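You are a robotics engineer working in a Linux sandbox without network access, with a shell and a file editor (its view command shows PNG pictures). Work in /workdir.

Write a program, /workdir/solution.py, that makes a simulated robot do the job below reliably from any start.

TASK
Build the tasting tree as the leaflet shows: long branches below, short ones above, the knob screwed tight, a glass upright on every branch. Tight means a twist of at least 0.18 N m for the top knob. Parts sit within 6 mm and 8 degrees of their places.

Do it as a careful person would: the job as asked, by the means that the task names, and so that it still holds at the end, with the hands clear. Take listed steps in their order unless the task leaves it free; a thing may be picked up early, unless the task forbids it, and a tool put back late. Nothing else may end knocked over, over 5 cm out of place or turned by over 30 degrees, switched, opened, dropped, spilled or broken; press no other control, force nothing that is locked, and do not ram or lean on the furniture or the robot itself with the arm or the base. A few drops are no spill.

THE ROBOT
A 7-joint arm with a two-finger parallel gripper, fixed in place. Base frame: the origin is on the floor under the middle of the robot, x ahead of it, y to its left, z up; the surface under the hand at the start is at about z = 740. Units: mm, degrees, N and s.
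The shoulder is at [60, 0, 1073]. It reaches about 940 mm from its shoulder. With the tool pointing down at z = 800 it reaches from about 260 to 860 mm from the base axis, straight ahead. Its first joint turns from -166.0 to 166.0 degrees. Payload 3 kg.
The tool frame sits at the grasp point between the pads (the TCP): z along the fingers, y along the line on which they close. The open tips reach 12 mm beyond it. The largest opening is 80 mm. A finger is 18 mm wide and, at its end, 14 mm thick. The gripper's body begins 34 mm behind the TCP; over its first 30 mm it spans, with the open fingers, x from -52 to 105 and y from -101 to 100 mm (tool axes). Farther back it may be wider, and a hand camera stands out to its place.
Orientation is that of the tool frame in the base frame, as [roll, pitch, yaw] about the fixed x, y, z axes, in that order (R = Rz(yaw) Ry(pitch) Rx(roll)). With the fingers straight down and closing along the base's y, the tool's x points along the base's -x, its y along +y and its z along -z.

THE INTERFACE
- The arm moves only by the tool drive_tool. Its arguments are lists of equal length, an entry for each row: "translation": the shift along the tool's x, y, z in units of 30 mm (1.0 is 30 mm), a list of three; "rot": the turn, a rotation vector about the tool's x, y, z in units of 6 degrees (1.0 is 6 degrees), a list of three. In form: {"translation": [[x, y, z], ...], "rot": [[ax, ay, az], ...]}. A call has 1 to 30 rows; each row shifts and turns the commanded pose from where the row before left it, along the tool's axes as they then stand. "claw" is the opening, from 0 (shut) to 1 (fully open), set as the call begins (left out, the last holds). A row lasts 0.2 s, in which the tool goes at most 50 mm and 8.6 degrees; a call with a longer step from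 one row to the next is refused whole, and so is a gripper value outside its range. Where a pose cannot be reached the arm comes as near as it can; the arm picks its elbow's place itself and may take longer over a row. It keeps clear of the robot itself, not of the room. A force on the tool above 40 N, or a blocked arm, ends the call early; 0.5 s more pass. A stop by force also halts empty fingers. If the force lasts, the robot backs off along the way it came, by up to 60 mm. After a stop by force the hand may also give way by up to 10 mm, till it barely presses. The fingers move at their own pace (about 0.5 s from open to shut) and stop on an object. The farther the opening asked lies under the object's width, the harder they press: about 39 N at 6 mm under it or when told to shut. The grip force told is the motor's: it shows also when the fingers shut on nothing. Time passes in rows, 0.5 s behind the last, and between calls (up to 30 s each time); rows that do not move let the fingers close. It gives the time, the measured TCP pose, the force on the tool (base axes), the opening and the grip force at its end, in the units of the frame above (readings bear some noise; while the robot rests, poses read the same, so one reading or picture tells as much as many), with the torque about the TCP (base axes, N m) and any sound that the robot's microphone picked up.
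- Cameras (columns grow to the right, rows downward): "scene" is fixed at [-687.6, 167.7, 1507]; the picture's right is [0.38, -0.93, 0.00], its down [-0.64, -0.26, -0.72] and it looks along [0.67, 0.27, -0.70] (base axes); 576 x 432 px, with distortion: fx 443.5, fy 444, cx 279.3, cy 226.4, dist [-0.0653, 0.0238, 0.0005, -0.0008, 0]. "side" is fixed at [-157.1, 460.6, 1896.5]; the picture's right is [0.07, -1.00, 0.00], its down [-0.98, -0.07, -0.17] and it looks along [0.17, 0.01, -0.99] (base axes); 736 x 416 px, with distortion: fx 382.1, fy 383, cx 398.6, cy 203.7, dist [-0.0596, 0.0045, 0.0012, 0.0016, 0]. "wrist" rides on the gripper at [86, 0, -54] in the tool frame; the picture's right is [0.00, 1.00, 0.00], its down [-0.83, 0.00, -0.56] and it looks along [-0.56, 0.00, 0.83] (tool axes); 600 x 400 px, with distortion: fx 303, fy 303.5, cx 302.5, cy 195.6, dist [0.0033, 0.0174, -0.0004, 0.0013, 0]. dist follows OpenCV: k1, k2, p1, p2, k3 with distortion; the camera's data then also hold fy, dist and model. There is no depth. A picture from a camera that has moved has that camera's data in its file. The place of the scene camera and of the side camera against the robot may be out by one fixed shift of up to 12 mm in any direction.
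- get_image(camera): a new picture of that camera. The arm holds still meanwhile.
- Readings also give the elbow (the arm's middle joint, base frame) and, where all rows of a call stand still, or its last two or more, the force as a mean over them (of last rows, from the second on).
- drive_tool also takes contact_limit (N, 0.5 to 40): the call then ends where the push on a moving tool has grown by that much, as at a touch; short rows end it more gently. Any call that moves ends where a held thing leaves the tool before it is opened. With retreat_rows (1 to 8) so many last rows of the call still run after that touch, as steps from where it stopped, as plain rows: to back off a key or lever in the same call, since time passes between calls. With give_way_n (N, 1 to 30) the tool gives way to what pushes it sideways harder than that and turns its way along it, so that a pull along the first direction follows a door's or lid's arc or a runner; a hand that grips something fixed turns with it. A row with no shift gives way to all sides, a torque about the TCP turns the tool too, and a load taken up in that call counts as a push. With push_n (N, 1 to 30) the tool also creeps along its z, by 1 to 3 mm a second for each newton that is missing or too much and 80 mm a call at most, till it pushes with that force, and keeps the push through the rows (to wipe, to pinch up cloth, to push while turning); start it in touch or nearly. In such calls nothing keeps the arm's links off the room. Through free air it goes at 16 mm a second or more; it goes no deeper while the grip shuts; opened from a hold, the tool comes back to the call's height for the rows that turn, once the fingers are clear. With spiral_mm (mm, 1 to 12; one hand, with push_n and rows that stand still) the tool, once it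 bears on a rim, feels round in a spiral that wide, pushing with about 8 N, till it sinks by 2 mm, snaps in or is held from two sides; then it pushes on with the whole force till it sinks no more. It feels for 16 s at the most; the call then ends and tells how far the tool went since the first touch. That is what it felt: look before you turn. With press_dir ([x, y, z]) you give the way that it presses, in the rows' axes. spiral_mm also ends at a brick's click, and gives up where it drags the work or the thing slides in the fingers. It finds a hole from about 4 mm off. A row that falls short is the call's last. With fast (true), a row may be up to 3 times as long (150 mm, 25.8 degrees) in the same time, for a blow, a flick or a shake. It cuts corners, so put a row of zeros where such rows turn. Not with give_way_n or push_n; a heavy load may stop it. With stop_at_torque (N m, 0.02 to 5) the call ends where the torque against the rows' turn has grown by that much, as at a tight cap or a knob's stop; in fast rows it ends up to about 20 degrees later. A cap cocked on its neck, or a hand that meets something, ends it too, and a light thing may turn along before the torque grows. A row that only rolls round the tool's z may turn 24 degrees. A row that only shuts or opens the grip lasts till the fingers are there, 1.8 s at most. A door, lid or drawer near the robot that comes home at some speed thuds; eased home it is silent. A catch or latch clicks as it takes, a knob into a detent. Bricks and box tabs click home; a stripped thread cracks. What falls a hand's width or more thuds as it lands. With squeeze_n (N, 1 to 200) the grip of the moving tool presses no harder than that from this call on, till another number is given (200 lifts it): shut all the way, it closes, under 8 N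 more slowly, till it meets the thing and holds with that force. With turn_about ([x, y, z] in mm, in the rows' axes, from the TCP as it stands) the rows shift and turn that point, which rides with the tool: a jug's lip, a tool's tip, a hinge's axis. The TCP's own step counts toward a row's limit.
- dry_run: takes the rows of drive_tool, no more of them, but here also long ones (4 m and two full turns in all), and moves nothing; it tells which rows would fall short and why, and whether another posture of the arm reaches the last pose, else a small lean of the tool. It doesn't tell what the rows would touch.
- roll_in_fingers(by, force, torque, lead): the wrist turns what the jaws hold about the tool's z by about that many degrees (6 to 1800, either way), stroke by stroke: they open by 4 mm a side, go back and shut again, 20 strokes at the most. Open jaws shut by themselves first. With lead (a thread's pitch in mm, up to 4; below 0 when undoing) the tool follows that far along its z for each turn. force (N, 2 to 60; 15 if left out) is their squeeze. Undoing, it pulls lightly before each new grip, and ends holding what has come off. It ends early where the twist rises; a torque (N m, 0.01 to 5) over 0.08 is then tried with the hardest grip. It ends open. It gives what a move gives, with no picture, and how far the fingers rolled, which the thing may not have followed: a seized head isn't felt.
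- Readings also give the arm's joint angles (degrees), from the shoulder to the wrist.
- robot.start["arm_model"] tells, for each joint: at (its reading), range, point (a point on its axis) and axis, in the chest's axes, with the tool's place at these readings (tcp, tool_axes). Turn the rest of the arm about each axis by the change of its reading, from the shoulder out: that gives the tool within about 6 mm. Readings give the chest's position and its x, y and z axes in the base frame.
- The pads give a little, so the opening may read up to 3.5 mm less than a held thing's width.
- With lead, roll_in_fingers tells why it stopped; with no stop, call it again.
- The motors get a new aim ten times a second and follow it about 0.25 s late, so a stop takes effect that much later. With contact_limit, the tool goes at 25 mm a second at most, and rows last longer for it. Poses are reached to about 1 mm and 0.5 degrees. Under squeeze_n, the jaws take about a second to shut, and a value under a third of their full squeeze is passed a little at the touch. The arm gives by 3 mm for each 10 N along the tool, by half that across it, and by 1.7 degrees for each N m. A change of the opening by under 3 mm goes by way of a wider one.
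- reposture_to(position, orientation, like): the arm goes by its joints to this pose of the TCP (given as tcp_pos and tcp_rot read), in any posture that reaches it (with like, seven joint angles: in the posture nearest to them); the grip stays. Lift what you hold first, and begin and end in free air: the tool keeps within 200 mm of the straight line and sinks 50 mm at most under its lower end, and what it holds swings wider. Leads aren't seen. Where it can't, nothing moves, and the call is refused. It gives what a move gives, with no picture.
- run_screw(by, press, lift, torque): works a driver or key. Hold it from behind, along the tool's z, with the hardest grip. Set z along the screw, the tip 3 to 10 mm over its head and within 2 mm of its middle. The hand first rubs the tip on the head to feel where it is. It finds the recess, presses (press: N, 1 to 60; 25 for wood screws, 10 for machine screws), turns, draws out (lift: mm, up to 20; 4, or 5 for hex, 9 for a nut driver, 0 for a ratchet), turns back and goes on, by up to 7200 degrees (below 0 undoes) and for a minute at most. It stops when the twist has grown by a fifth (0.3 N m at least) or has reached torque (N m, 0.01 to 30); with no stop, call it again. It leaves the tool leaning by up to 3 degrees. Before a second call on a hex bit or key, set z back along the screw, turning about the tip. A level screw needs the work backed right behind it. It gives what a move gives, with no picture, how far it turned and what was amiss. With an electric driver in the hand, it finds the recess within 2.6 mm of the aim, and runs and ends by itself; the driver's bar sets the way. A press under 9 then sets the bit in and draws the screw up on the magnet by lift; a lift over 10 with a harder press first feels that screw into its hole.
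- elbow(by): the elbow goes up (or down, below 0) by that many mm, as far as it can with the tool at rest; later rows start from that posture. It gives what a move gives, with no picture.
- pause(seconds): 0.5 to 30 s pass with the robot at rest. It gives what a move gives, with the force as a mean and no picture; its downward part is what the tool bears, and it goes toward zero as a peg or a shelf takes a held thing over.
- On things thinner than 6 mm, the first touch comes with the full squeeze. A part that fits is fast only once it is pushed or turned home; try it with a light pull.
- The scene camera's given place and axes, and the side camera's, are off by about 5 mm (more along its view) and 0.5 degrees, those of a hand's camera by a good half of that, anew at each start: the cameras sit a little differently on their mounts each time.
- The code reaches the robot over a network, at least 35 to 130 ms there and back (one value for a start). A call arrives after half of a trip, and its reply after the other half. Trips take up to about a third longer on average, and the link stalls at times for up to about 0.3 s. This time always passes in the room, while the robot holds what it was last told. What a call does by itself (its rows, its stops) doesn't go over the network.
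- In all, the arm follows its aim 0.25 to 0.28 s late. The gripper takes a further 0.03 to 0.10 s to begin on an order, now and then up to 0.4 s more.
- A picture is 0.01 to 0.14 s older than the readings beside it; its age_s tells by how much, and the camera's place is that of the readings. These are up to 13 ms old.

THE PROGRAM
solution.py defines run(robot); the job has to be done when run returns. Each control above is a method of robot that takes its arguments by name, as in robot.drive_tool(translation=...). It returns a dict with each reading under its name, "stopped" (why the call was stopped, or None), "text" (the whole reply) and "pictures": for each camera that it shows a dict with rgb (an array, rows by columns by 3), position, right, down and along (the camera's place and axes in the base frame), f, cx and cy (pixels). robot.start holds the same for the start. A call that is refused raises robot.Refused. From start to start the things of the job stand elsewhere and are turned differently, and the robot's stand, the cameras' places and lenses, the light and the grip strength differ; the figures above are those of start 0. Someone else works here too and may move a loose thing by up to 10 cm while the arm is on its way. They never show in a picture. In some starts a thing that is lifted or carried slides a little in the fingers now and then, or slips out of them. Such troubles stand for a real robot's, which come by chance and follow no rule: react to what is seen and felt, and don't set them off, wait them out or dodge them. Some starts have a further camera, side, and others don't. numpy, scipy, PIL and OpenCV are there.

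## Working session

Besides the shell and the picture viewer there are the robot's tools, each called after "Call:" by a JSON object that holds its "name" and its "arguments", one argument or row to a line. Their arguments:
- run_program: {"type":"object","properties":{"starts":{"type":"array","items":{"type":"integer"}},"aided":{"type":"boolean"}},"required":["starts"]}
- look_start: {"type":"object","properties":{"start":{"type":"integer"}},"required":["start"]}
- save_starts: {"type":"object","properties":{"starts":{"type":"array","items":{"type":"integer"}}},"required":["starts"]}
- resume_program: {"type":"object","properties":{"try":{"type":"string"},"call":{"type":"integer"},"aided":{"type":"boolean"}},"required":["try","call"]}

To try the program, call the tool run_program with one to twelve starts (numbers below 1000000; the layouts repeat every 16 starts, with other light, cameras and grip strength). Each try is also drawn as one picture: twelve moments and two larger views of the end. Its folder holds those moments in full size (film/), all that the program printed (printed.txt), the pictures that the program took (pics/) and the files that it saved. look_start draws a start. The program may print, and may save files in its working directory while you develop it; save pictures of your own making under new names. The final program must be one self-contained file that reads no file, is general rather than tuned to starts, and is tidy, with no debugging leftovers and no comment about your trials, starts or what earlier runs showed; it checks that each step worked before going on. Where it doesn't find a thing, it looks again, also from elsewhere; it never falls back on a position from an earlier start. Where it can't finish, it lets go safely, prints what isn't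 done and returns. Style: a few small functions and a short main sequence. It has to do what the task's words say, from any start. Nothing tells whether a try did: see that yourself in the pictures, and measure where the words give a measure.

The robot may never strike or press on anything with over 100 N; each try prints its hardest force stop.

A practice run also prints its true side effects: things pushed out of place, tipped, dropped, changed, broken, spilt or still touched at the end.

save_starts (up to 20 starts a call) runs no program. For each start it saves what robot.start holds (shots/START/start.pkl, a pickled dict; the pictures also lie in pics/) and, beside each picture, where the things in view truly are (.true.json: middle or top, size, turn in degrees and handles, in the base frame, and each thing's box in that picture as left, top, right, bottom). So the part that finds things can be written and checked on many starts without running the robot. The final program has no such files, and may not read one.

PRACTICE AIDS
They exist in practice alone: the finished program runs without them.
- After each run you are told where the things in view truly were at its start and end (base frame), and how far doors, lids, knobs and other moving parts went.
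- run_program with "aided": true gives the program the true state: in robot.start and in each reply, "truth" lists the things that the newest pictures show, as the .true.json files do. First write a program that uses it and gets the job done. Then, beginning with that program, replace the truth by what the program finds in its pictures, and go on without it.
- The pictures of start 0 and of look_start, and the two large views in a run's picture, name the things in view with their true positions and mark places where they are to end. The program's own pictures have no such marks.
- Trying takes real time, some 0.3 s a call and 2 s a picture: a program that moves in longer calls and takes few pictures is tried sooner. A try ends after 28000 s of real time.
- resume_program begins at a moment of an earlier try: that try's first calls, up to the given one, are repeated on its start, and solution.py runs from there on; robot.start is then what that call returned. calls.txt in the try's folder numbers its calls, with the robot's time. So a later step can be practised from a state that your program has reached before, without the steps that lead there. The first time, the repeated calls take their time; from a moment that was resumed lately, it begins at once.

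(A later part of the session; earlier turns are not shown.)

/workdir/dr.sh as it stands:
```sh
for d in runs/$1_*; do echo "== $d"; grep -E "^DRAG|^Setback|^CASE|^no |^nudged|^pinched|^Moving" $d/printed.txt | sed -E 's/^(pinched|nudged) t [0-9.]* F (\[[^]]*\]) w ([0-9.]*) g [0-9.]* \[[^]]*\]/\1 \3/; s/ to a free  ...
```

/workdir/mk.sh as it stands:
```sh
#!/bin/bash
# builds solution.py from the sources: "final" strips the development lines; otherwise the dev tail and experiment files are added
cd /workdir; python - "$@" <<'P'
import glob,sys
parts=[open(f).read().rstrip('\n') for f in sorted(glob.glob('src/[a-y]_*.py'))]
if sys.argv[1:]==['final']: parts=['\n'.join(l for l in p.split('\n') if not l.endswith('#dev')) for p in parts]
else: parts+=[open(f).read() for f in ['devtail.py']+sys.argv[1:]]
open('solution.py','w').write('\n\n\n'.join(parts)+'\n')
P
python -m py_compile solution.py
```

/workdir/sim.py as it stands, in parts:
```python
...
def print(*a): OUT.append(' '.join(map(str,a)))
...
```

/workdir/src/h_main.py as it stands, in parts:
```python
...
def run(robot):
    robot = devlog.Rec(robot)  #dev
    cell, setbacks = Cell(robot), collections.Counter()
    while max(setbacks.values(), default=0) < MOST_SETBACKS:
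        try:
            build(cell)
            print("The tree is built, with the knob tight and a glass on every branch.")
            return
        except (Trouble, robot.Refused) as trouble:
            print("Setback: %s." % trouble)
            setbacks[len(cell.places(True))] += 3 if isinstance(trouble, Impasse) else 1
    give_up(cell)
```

Call:
{"name": "run_program", "arguments": {
  "starts": [0,3,5,8,10,13]
}}

```text
start 0: the program ran to its end; ended at 1453 s after 593 calls; force stops 0; side effects: none; picture: runs/051_start0/film.png
truly, at the start (base frame, mm): tree foot middle [26.0, 573.0, 827.0], turned -9.0 degrees; trunk sleeve middle [222.0, 544.0, 775.0], turned -141.0 degrees; upper hub middle [28.0, 370.0, 752.0], turned 48.0 degrees; long branch middle [-280.0, 357.0, 755.0], turned 168.0 degrees; tasting glass middle [429.0, 474.0, 774.0], turned 180.0 degrees; long branch middle [-292.0, 569.0, 755.0], turned -83.0 degrees; tasting glass middle [556.0, 566.0, 774.0], turned 154.0 degrees; long branch middle [-275.0, 724.0, 755.0], turned -81.0 degrees; tasting glass middle [345.0, 373.0, 774.0], turned -39.0 degrees; long branch middle [-403.0, 580.0, 755.0], turned -53.0 degrees; tasting glass middle [220.0, 620.0, 774.0], turned 71.0 degrees; short branch middle [-164.0, 416.0, 755.0], turned 65.0 degrees; tasting glass middle [247.0, 411.0, 774.0], turned 111.0 degrees; short branch middle [-60.0, 400.0, 755.0], turned 95.0 degrees; tasting glass middle [155.0, 401.0, 774.0], turned -8.0 degrees; short branch middle [-133.0, 529.0, 755.0], turned -163.0 degrees
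truly, at the end (base frame, mm): tree foot middle [26.0, 573.0, 827.0], turned -9.0 degrees; trunk sleeve middle [25.0, 573.0, 844.0], turned -135.0 degrees; upper hub middle [26.0, 573.0, 891.0], turned 36.0 degrees; long branch middle [37.0, 645.0, 804.0], turned 81.0 degrees; tasting glass middle [-78.0, 590.0, 826.0], turned 18.0 degrees; long branch middle [98.0, 561.0, 804.0], turned -9.0 degrees; tasting glass middle [90.0, 618.0, 921.0], turned -171.0 degrees; long branch middle [14.0, 500.0, 804.0], turned -99.0 degrees; tasting glass middle [-36.0, 527.0, 921.0], turned 12.0 degrees; long branch middle [-47.0, 585.0, 804.0], turned 171.0 degrees; tasting glass middle [132.0, 557.0, 826.0], turned 122.0 degrees; short branch middle [-8.0, 621.0, 899.0], turned 126.0 degrees; tasting glass middle [42.0, 679.0, 826.0], turned -107.0 degrees; short branch middle [-22.0, 539.0, 899.0], turned -144.0 degrees; tasting glass middle [9.0, 468.0, 826.0], turned -77.0 degrees; short branch middle [60.0, 525.0, 899.0], turned -54.0 degrees

start 3: the program ran to its end; ended at 1480 s after 610 calls; force stops 0; side effects: none; picture: runs/051_start3/film.png
truly, at the start (base frame, mm): tree foot middle [139.0, 613.0, 827.0], turned 161.0 degrees; trunk sleeve middle [217.0, 762.0, 775.0], turned 44.0 degrees; upper hub middle [-12.0, 512.0, 752.0], turned -7.0 degrees; long branch middle [-330.0, 419.0, 755.0], turned 174.0 degrees; tasting glass middle [282.0, 568.0, 774.0], turned 83.0 degrees; long branch middle [-259.0, 529.0, 755.0], turned 177.0 degrees; tasting glass middle [287.0, 482.0, 774.0], turned 1.0 degrees; long branch middle [-228.0, 600.0, 755.0], turned 176.0 degrees; tasting glass middle [382.0, 404.0, 774.0], turned 80.0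 degrees; long branch middle [-198.0, 725.0, 755.0], turned -150.0 degrees; tasting glass middle [504.0, 492.0, 774.0], turned 169.0 degrees; short branch middle [-42.0, 420.0, 755.0], turned -6.0 degrees; tasting glass middle [359.0, 768.0, 774.0], turned 179.0 degrees; short branch middle [-86.0, 615.0, 755.0], turned 180.0 degrees; tasting glass middle [375.0, 551.0, 774.0], turned 13.0 degrees; short branch middle [154.0, 430.0, 755.0], turned 17.0 degrees
truly, at the end (base frame, mm): tree foot middle [139.0, 613.0, 827.0], turned 161.0 degrees; trunk sleeve middle [139.0, 614.0, 844.0], turned 70.0 degrees; upper hub middle [139.0, 613.0, 891.0], turned 116.0 degrees; long branch middle [69.0, 637.0, 804.0], turned 161.0 degrees; tasting glass middle [38.0, 646.0, 826.0], turned -144.0 degrees; long branch middle [162.0, 683.0, 804.0], turned 71.0 degrees; tasting glass middle [104.0, 513.0, 826.0], turned -47.0 degrees; long branch middle [208.0, 590.0, 804.0], turned -19.0 degrees; tasting glass middle [106.0, 682.0, 921.0], turned -117.0 degrees; long branch middle [115.0, 544.0, 804.0], turned -109.0 degrees; tasting glass middle [71.0, 579.0, 921.0], turned 22.0 degrees; short branch middle [86.0, 588.0, 899.0], turned -154.0 degrees; tasting glass middle [174.0, 544.0, 921.0], turned -155.0 degrees; short branch middle [192.0, 639.0, 899.0], turned 26.0 degrees; tasting glass middle [174.0, 714.0, 826.0], turned 159.0 degrees; short branch middle [114.0, 666.0, 899.0], turned 116.0 degrees

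start 5: the program ran to its end; ended at 1559 s after 679 calls; force stops 0; side effects: none; picture: runs/051_start5/film.png
truly, at the start (base frame, mm): tree foot middle [151.0, 635.0, 827.0], turned 88.0 degrees; trunk sleeve middle [173.0, 743.0, 775.0], turned 0.0 degrees; upper hub middle [409.0, 723.0, 752.0], turned 12.0 degrees; long branch middle [-201.0, 478.0, 755.0], turned -174.0 degrees; tasting glass middle [275.0, 540.0, 774.0], turned 1.0 degrees; long branch middle [-167.0, 563.0, 755.0], turned 170.0 degrees; tasting glass middle [280.0, 706.0, 774.0], turned -117.0 degrees; long branch middle [-192.0, 657.0, 755.0], turned -170.0 degrees; tasting glass middle [491.0, 498.0, 774.0], turned -6.0 degrees; long branch middle [51.0, 476.0, 755.0], turned -83.0 degrees; tasting glass middle [366.0, 531.0, 774.0], turned 69.0 degrees; short branch middle [-35.0, 624.0, 755.0], turned 45.0 degrees; tasting glass middle [378.0, 453.0, 774.0], turned -100.0 degrees; short branch middle [86.0, 774.0, 755.0], turned 10.0 degrees; tasting glass middle [463.0, 609.0, 774.0], turned -86.0 degrees; short branch middle [160.0, 469.0, 755.0], turned -136.0 degrees
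truly, at the end (base frame, mm): tree foot middle [151.0, 635.0, 827.0], turned 87.0 degrees; trunk sleeve middle [151.0, 635.0, 844.0], turned -2.0 degrees; upper hub middle [151.0, 635.0, 891.0], turned -48.0 degrees; long branch middle [77.0, 639.0, 804.0], turned 177.0 degrees; tasting glass middle [146.0, 529.0, 826.0], turned -31.0 degrees; long branch middle [224.0, 632.0, 804.0], turned -3.0 degrees; tasting glass middle [258.0, 631.0, 826.0], turned -134.0 degrees; long branch middle [154.0, 709.0, 804.0], turned 87.0 degrees; tasting glass middle [93.0, 584.0, 921.0], turned -153.0 degrees; long branch middle [148.0, 562.0, 804.0], turned -93.0 degrees; tasting glass middle [45.0, 640.0, 826.0], turned 142.0 degrees; short branch middle [191.0, 592.0, 899.0], turned -48.0 degrees; tasting glass middle [155.0, 741.0, 826.0], turned 63.0 degrees; short branch middle [195.0, 675.0, 899.0], turned 42.0 degrees; tasting glass middle [99.0, 691.0, 921.0], turned -59.0 degrees; short branch middle [112.0, 679.0, 899.0], turned 132.0 degrees

start 8: the program ran to its end; ended at 1599 s after 646 calls; force stops 0; side effects: none; picture: runs/051_start8/film.png
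truly, at the start (base frame, mm): tree foot middle [150.0, 553.0, 827.0], turned 0.0 degrees; trunk sleeve middle [309.0, 364.0, 775.0], turned 170.0 degrees; upper hub middle [150.0, 708.0, 752.0], turned -63.0 degrees; long branch middle [-128.0, 362.0, 755.0], turned 19.0 degrees; tasting glass middle [162.0, 425.0, 774.0], turned 154.0 degrees; long branch middle [-256.0, 493.0, 755.0], turned -160.0 degrees; tasting glass middle [293.0, 602.0, 774.0], turned 143.0 degrees; long branch middle [-216.0, 741.0, 755.0], turned -172.0 degrees; tasting glass middle [397.0, 717.0, 774.0], turned -68.0 degrees; long branch middle [-295.0, 630.0, 755.0], turned 75.0 degrees; tasting glass middle [314.0, 451.0, 774.0], turned -114.0 degrees; short branch middle [66.0, 391.0, 755.0], turned 118.0 degrees; tasting glass middle [476.0, 370.0, 774.0], turned 100.0 degrees; short branch middle [56.0, 693.0, 755.0], turned -105.0 degrees; tasting glass middle [468.0, 508.0, 774.0], turned -45.0 degrees; short branch middle [-115.0, 497.0, 755.0], turned -70.0 degrees
truly, at the end (base frame, mm): tree foot middle [150.0, 553.0, 827.0], turned 0.0 degrees; trunk sleeve middle [150.0, 553.0, 844.0], turned -159.0 degrees; upper hub middle [150.0, 553.0, 891.0], turned -45.0 degrees; long branch middle [77.0, 553.0, 804.0], turned 180.0 degrees; tasting glass middle [205.0, 609.0, 921.0], turned 140.0 degrees; long branch middle [150.0, 480.0, 804.0], turned -90.0 degrees; tasting glass middle [45.0, 552.0, 826.0], turned -82.0 degrees; long branch middle [223.0, 553.0, 804.0], turned 0.0 degrees; tasting glass middle [150.0, 661.0, 826.0], turned 82.0 degrees; long branch middle [150.0, 626.0, 804.0], turned 90.0 degrees; tasting glass middle [257.0, 553.0, 826.0], turned -54.0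 degrees; short branch middle [192.0, 512.0, 899.0], turned -45.0 degrees; tasting glass middle [206.0, 499.0, 921.0], turned 129.0 degrees; short branch middle [108.0, 595.0, 899.0], turned 135.0 degrees; tasting glass middle [96.0, 608.0, 921.0], turned -15.0 degrees; short branch middle [191.0, 595.0, 899.0], turned 45.0 degrees

start 10: the program ran to its end; ended at 1375 s after 606 calls; force stops 0; side effects: none; picture: runs/051_start10/film.png
truly, at the start (base frame, mm): tree foot middle [196.0, 616.0, 827.0], turned -3.0 degrees; trunk sleeve middle [-49.0, 514.0, 775.0], turned -11.0 degrees; upper hub middle [236.0, 475.0, 752.0], turned -86.0 degrees; long branch middle [-246.0, 519.0, 755.0], turned 99.0 degrees; tasting glass middle [496.0, 534.0, 774.0], turned 29.0 degrees; long branch middle [-131.0, 541.0, 755.0], turned 84.0 degrees; tasting glass middle [322.0, 704.0, 774.0], turned 71.0 degrees; long branch middle [22.0, 773.0, 755.0], turned 89.0 degrees; tasting glass middle [628.0, 455.0, 774.0], turned -12.0 degrees; long branch middle [-248.0, 705.0, 755.0], turned 114.0 degrees; tasting glass middle [362.0, 578.0, 774.0], turned 59.0 degrees; short branch middle [-105.0, 431.0, 755.0], turned 179.0 degrees; tasting glass middle [512.0, 644.0, 774.0], turned 157.0 degrees; short branch middle [25.0, 520.0, 755.0], turned 50.0 degrees; tasting glass middle [399.0, 777.0, 774.0], turned 78.0 degrees; short branch middle [38.0, 632.0, 755.0], turned -144.0 degrees
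truly, at the end (base frame, mm): tree foot middle [196.0, 616.0, 827.0], turned -2.0 degrees; trunk sleeve middle [196.0, 616.0, 844.0], turned -25.0 degrees; upper hub middle [196.0, 616.0, 891.0], turned -48.0 degrees; long branch middle [123.0, 619.0, 804.0], turned 178.0 degrees; tasting glass middle [247.0, 560.0, 921.0], turned 41.0 degrees; long branch middle [199.0, 689.0, 804.0], turned 88.0 degrees; tasting glass middle [302.0, 612.0, 826.0], turned 68.0 degrees; long branch middle [193.0, 543.0, 804.0], turned -92.0 degrees; tasting glass middle [140.0, 565.0, 921.0], turned -1.0 degrees; long branch middle [269.0, 613.0, 804.0], turned -2.0 degrees; tasting glass middle [91.0, 620.0, 826.0], turned -108.0 degrees; short branch middle [240.0, 656.0, 899.0], turned 42.0 degrees; tasting glass middle [253.0, 667.0, 921.0], turned 170.0 degrees; short branch middle [236.0, 572.0, 899.0], turned -48.0 degrees; tasting glass middle [145.0, 672.0, 921.0], turned -59.0 degrees; short branch middle [153.0, 576.0, 899.0], turned -138.0 degrees

start 13: the program ran to its end; ended at 1797 s after 749 calls; force stops 0; side effects: none; picture: runs/051_start13/film.png
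truly, at the start (base frame, mm): tree foot middle [243.0, 600.0, 827.0], turned -94.0 degrees; trunk sleeve middle [372.0, 561.0, 775.0], turned 111.0 degrees; upper hub middle [262.0, 438.0, 752.0], turned 116.0 degrees; long branch middle [-168.0, 435.0, 755.0], turned -170.0 degrees; tasting glass middle [381.0, 493.0, 774.0], turned -158.0 degrees; long branch middle [-90.0, 519.0, 755.0], turned -176.0 degrees; tasting glass middle [647.0, 633.0, 774.0], turned -118.0 degrees; long branch middle [-119.0, 622.0, 755.0], turned 98.0 degrees; tasting glass middle [634.0, 465.0, 774.0], turned -128.0 degrees; long branch middle [-45.0, 774.0, 755.0], turned -173.0 degrees; tasting glass middle [484.0, 396.0, 774.0], turned 125.0 degrees; short branch middle [-23.0, 409.0, 755.0], turned -109.0 degrees; tasting glass middle [439.0, 581.0, 774.0], turned -3.0 degrees; short branch middle [95.0, 438.0, 755.0], turned 85.0 degrees; tasting glass middle [775.0, 514.0, 774.0], turned -21.0 degrees; short branch middle [71.0, 558.0, 755.0], turned -174.0 degrees
truly, at the end (base frame, mm): tree foot middle [244.0, 599.0, 827.0], turned -94.0 degrees; trunk sleeve middle [243.0, 599.0, 844.0], turned -147.0 degrees; upper hub middle [243.0, 600.0, 891.0], turned -48.0 degrees; long branch middle [248.0, 673.0, 804.0], turned 86.0 degrees; tasting glass middle [350.0, 594.0, 826.0], turned -85.0 degrees; long branch middle [239.0, 526.0, 804.0], turned -94.0 degrees; tasting glass middle [301.0, 651.0, 921.0], turned -2.0 degrees; long branch middle [170.0, 604.0, 804.0], turned 176.0 degrees; tasting glass middle [295.0, 542.0, 921.0], turned -101.0 degrees; long branch middle [317.0, 595.0, 804.0], turned -4.0 degrees; tasting glass middle [251.0, 706.0, 826.0], turned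 105.0 degrees; short branch middle [204.0, 644.0, 899.0], turned 132.0 degrees; tasting glass middle [138.0, 605.0, 826.0], turned -127.0 degrees; short branch middle [287.0, 639.0, 899.0], turned 42.0 degrees; tasting glass middle [186.0, 549.0, 921.0], turned 65.0 degrees; short branch middle [199.0, 560.0, 899.0], turned -138.0 degrees
```

```bash
cd /workdir; for d in runs/051_*; do echo "== $d"; sed -n '/^CK p13/,$p' $d/printed.txt | grep -E "^HARD|^Setback|^no |^nudged|^Moving|^Drawing|^The |^Not " | sed -E 's/^(pinched|nudged) t [0-9.]* F (\[[^]]*\]) w ([0-9.]*) g [0-9.]* \[[^]]*\]/w \3/; s/ to a free spot//; s/Setback: //' | cut -c1-100 | tr '\n' ' ' | sed 's/  */ /g; s/HARD/\n HARD/g' ; echo; done
```

```text
== runs/051_start0
Moving a glass. Moving a glass. 
 HARD r 696 tree 172 leaf [-104. 101.] [-9. 1. 36.] y.axis -0.5 tilt 10 Drawing a glass out. w 45.7 injected. Moving a glass. Moving a glass. a move was stopped: stopped in row 8: the held thing left the tool; the commanded pose is now the me Moving a glass. The tree is built, with the knob tight and a glass on every branch. 
== runs/051_start10
Moving a glass. a move was stopped: stopped in row 8: the held thing left the tool; the commanded pose is now the me The tree is built, with the knob tight and a glass on every branch. 
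== runs/051_start13
Moving a glass. Moving a glass. 
 HARD r 702 tree 172 leaf [-84. 158.] [-9. -0. 57.] y.axis -0.5 tilt 0 Drawing a glass out. w 51.4 injected. Drawing a glass out. w 51.3 Moving a glass. Moving a glass. a move was stopped: stopped in row 9: the held thing left the tool; the commanded pose is now the me Moving a glass. Moving a glass. The tree is built, with the knob tight and a glass on every branch. 
== runs/051_start3
Moving a glass. Moving a glass. 
 HARD r 718 tree 172 leaf [-114. 64.] [-9. 2. 15.] y.axis -0.54 tilt 16 Drawing a glass out. w 42.2 injected. Moving a glass. Moving a glass. the glass did not stay where it was put. Moving a glass. The tree is built, with the knob tight and a glass on every branch. 
== runs/051_start5
Moving a glass. Moving a glass. 
 HARD r 738 tree 172 leaf [-77. 238.] [-9. 0. 57.] y.axis -0.5 tilt 0 Drawing a glass out. w 53.9 injected. Drawing a glass out. w 52.9 Drawing a glass out. w 49.8 the glass did not stay where it was left. Moving a glass. The tree is built, with the knob tight and a glass on every branch. 
== runs/051_start8
Moving a glass. Moving a glass. 
 HARD r 555 tree 149 leaf [-277. -145.] [-8. 2. 31.] y.axis 0.5 tilt 30 Drawing a glass out. w 43.6 injected. Drawing a glass out. w 42.3 Moving a glass. Moving a glass. Moving a glass. The tree is built, with the knob tight and a glass on every branch. 
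```

```bash
cd /workdir; cp -r src src_old12; ./mk.sh final; awk 'length>120' solution.py; grep -n "dev\|print(" solution.py; wc -l solution.py; python - <<'EOF'
import ast,builtins,collections,re
s=open('/workdir/solution.py').read();t=ast.parse(s)
defs=[n.name for n in ast.walk(t) if isinstance(n,(ast.FunctionDef,ast.ClassDef))]+[x.id for n in t.body if isinstance(n,ast.Assign) for x in ast.walk(n.targets[0]) if isinstance(x,ast.Name)]
print('unused',[d for d in defs if len(re.findall(r'\b'+d+r'\b',s))<2])
top=set(defs)|set(dir(builtins))|{a.asname or a.name for n in t.body if isinstance(n,(ast.Import,ast.ImportFrom)) for a in n.names}
for f in ast.walk(t):
    if isinstance(f,ast.FunctionDef):
        st={n.id for n in ast.walk(f) if isinstance(n,ast.Name) and isinstance(n.ctx,ast.Store)}|{a.arg for a in ast.walk(f) if isinstance(a,ast.arg)}|{h.name for h in ast.walk(f) if isinstance(h,ast.ExceptHandler)}
        ld={n.id for n in ast.walk(f) if isinstance(n,ast.Name) and isinstance(n.ctx,ast.Load)}
        if ld-st-top: print(f.name,'undefined',ld-st-top)
        if st-ld-{'_','self',None}: print(f.name,'unused',st-ld-{'_','self'})
EOF
sed -n '/^CK p13/,$p' runs/051_start5/printed.txt | grep -v "^$" | grep -A14 "injected" | cut -c1-150 | tail -8;  sed -n '/^CK p13/,$p' runs/051_start5/printed.txt | grep -B12 "did not stay where it was left" | cut -c1-150;  grep -B7 "did not stay where it was put" runs/051_start3/printed.txt | cut -c1-150
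```

```text
870:            print("The arm keeps its posture: %s." % reason)
1639:    print("Moving a %s to a free spot." % part.kind)
1668:    print("Tipping a %s over." % part.kind)
1678:    print("Drawing a %s out." % part.kind)
1696:    print("Moving the foot to where the tree has room.")
1966:        print("The hand could not be cleared: %s." % trouble)
1969:    print("Not done: %s." % ("; ".join(notes + ["the knob is not tight"] * (not cell.tight)) or "the last inspection"))
1977:            print("The tree is built, with the knob tight and a glass on every branch.")
1980:            print("Setback: %s." % trouble)
1982 solution.py
unused ['run']
knob_guess unused {'score'}
contour unused {'eye'}
residuals undefined {'views', 'part', 'matches'}
  fallen glass #98 [ -8.9  -35.12 -10.41 -57.23  70.21  62.69] 0.77/462
['g', 'g', 'g', 'g', 'g', 'g']
Drawing a glass out.
  refit glass #99 [ 0.  0.  0. -0.  0. -0.] 0.66/120
pinched t 1077.3 F [0.22 0.2  0.05] w 53.8 g 17.1 [ 0.97  0.06  1.71  0.1  -0.2   0.01]  
nudged t 1081.3 F [-1.1 -0.2  1.7] w 52.9 g 18.8 [-0.43  0.82  1.61  0.2   0.04  0.17]  
  fallen glass #100 [ -0.94 -43.12  -4.79 -62.08  67.83  67.65] 0.77/468
Drawing a glass out.
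  fallen glass #98 [ -8.9  -35.12 -10.41 -57.23  70.21  62.69] 0.77/462
['g', 'g', 'g', 'g', 'g', 'g']
Drawing a glass out.
  refit glass #99 [ 0.  0.  0. -0.  0. -0.] 0.66/120
pinched t 1077.3 F [0.22 0.2  0.05] w 53.8 g 17.1 [ 0.97  0.06  1.71  0.1  -0.2   0.01]  
nudged t 1081.3 F [-1.1 -0.2  1.7] w 52.9 g 18.8 [-0.43  0.82  1.61  0.2   0.04  0.17]  
  fallen glass #100 [ -0.94 -43.12  -4.79 -62.08  67.83  67.65] 0.77/468
Drawing a glass out.
  refit glass #101 [ 0.02 -1.99  0.18 -0.   -0.    0.  ] 0.63/97
pinched t 1134.1 F [ 0.21  0.15 -0.01] w 49.8 g 20.7 [ 0.36 -0.84 -0.48  0.21  0.1   0.03]  
nudged t 1138.1 F [-0.2  0.3 -1.4] w 49.8 g 20.8 [ 2.06 -0.04  0.82  0.11  0.1   0.03]  
  fallen glass #102 [-22.35  33.3  -23.5    0.     0.    84.02] 0.23/435
Setback: the glass did not stay where it was left.
  refit glass #118 [1.   0.92 0.59 0.09 1.1  0.  ] 0.71/100
CK p16_482 call 482 t 1193.2 real 1606
Moving a glass to a free spot.
  refit glass #119 [-0.68 -1.15  0.    0.    0.    0.  ] 0.68/127
shut t 1210.2 F [ 0.05 -0.07 -0.01] w 47.5 g 19.5 [-0.74  0.04  0.01  0.01  0.1   0.04]  
set down t 1228.3 F [ 0.2 -0.7  0.1] w 47.4 g 19.2 [ 0.62  0.75 -0.49  0.19  0.1  -0.34] row 7: the force on the tool changed by 
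  refit glass #120 [ 0.28 -8.01 -2.78  0.    0.   -0.  ] 0.38/128
Setback: the glass did not stay where it was put.
```

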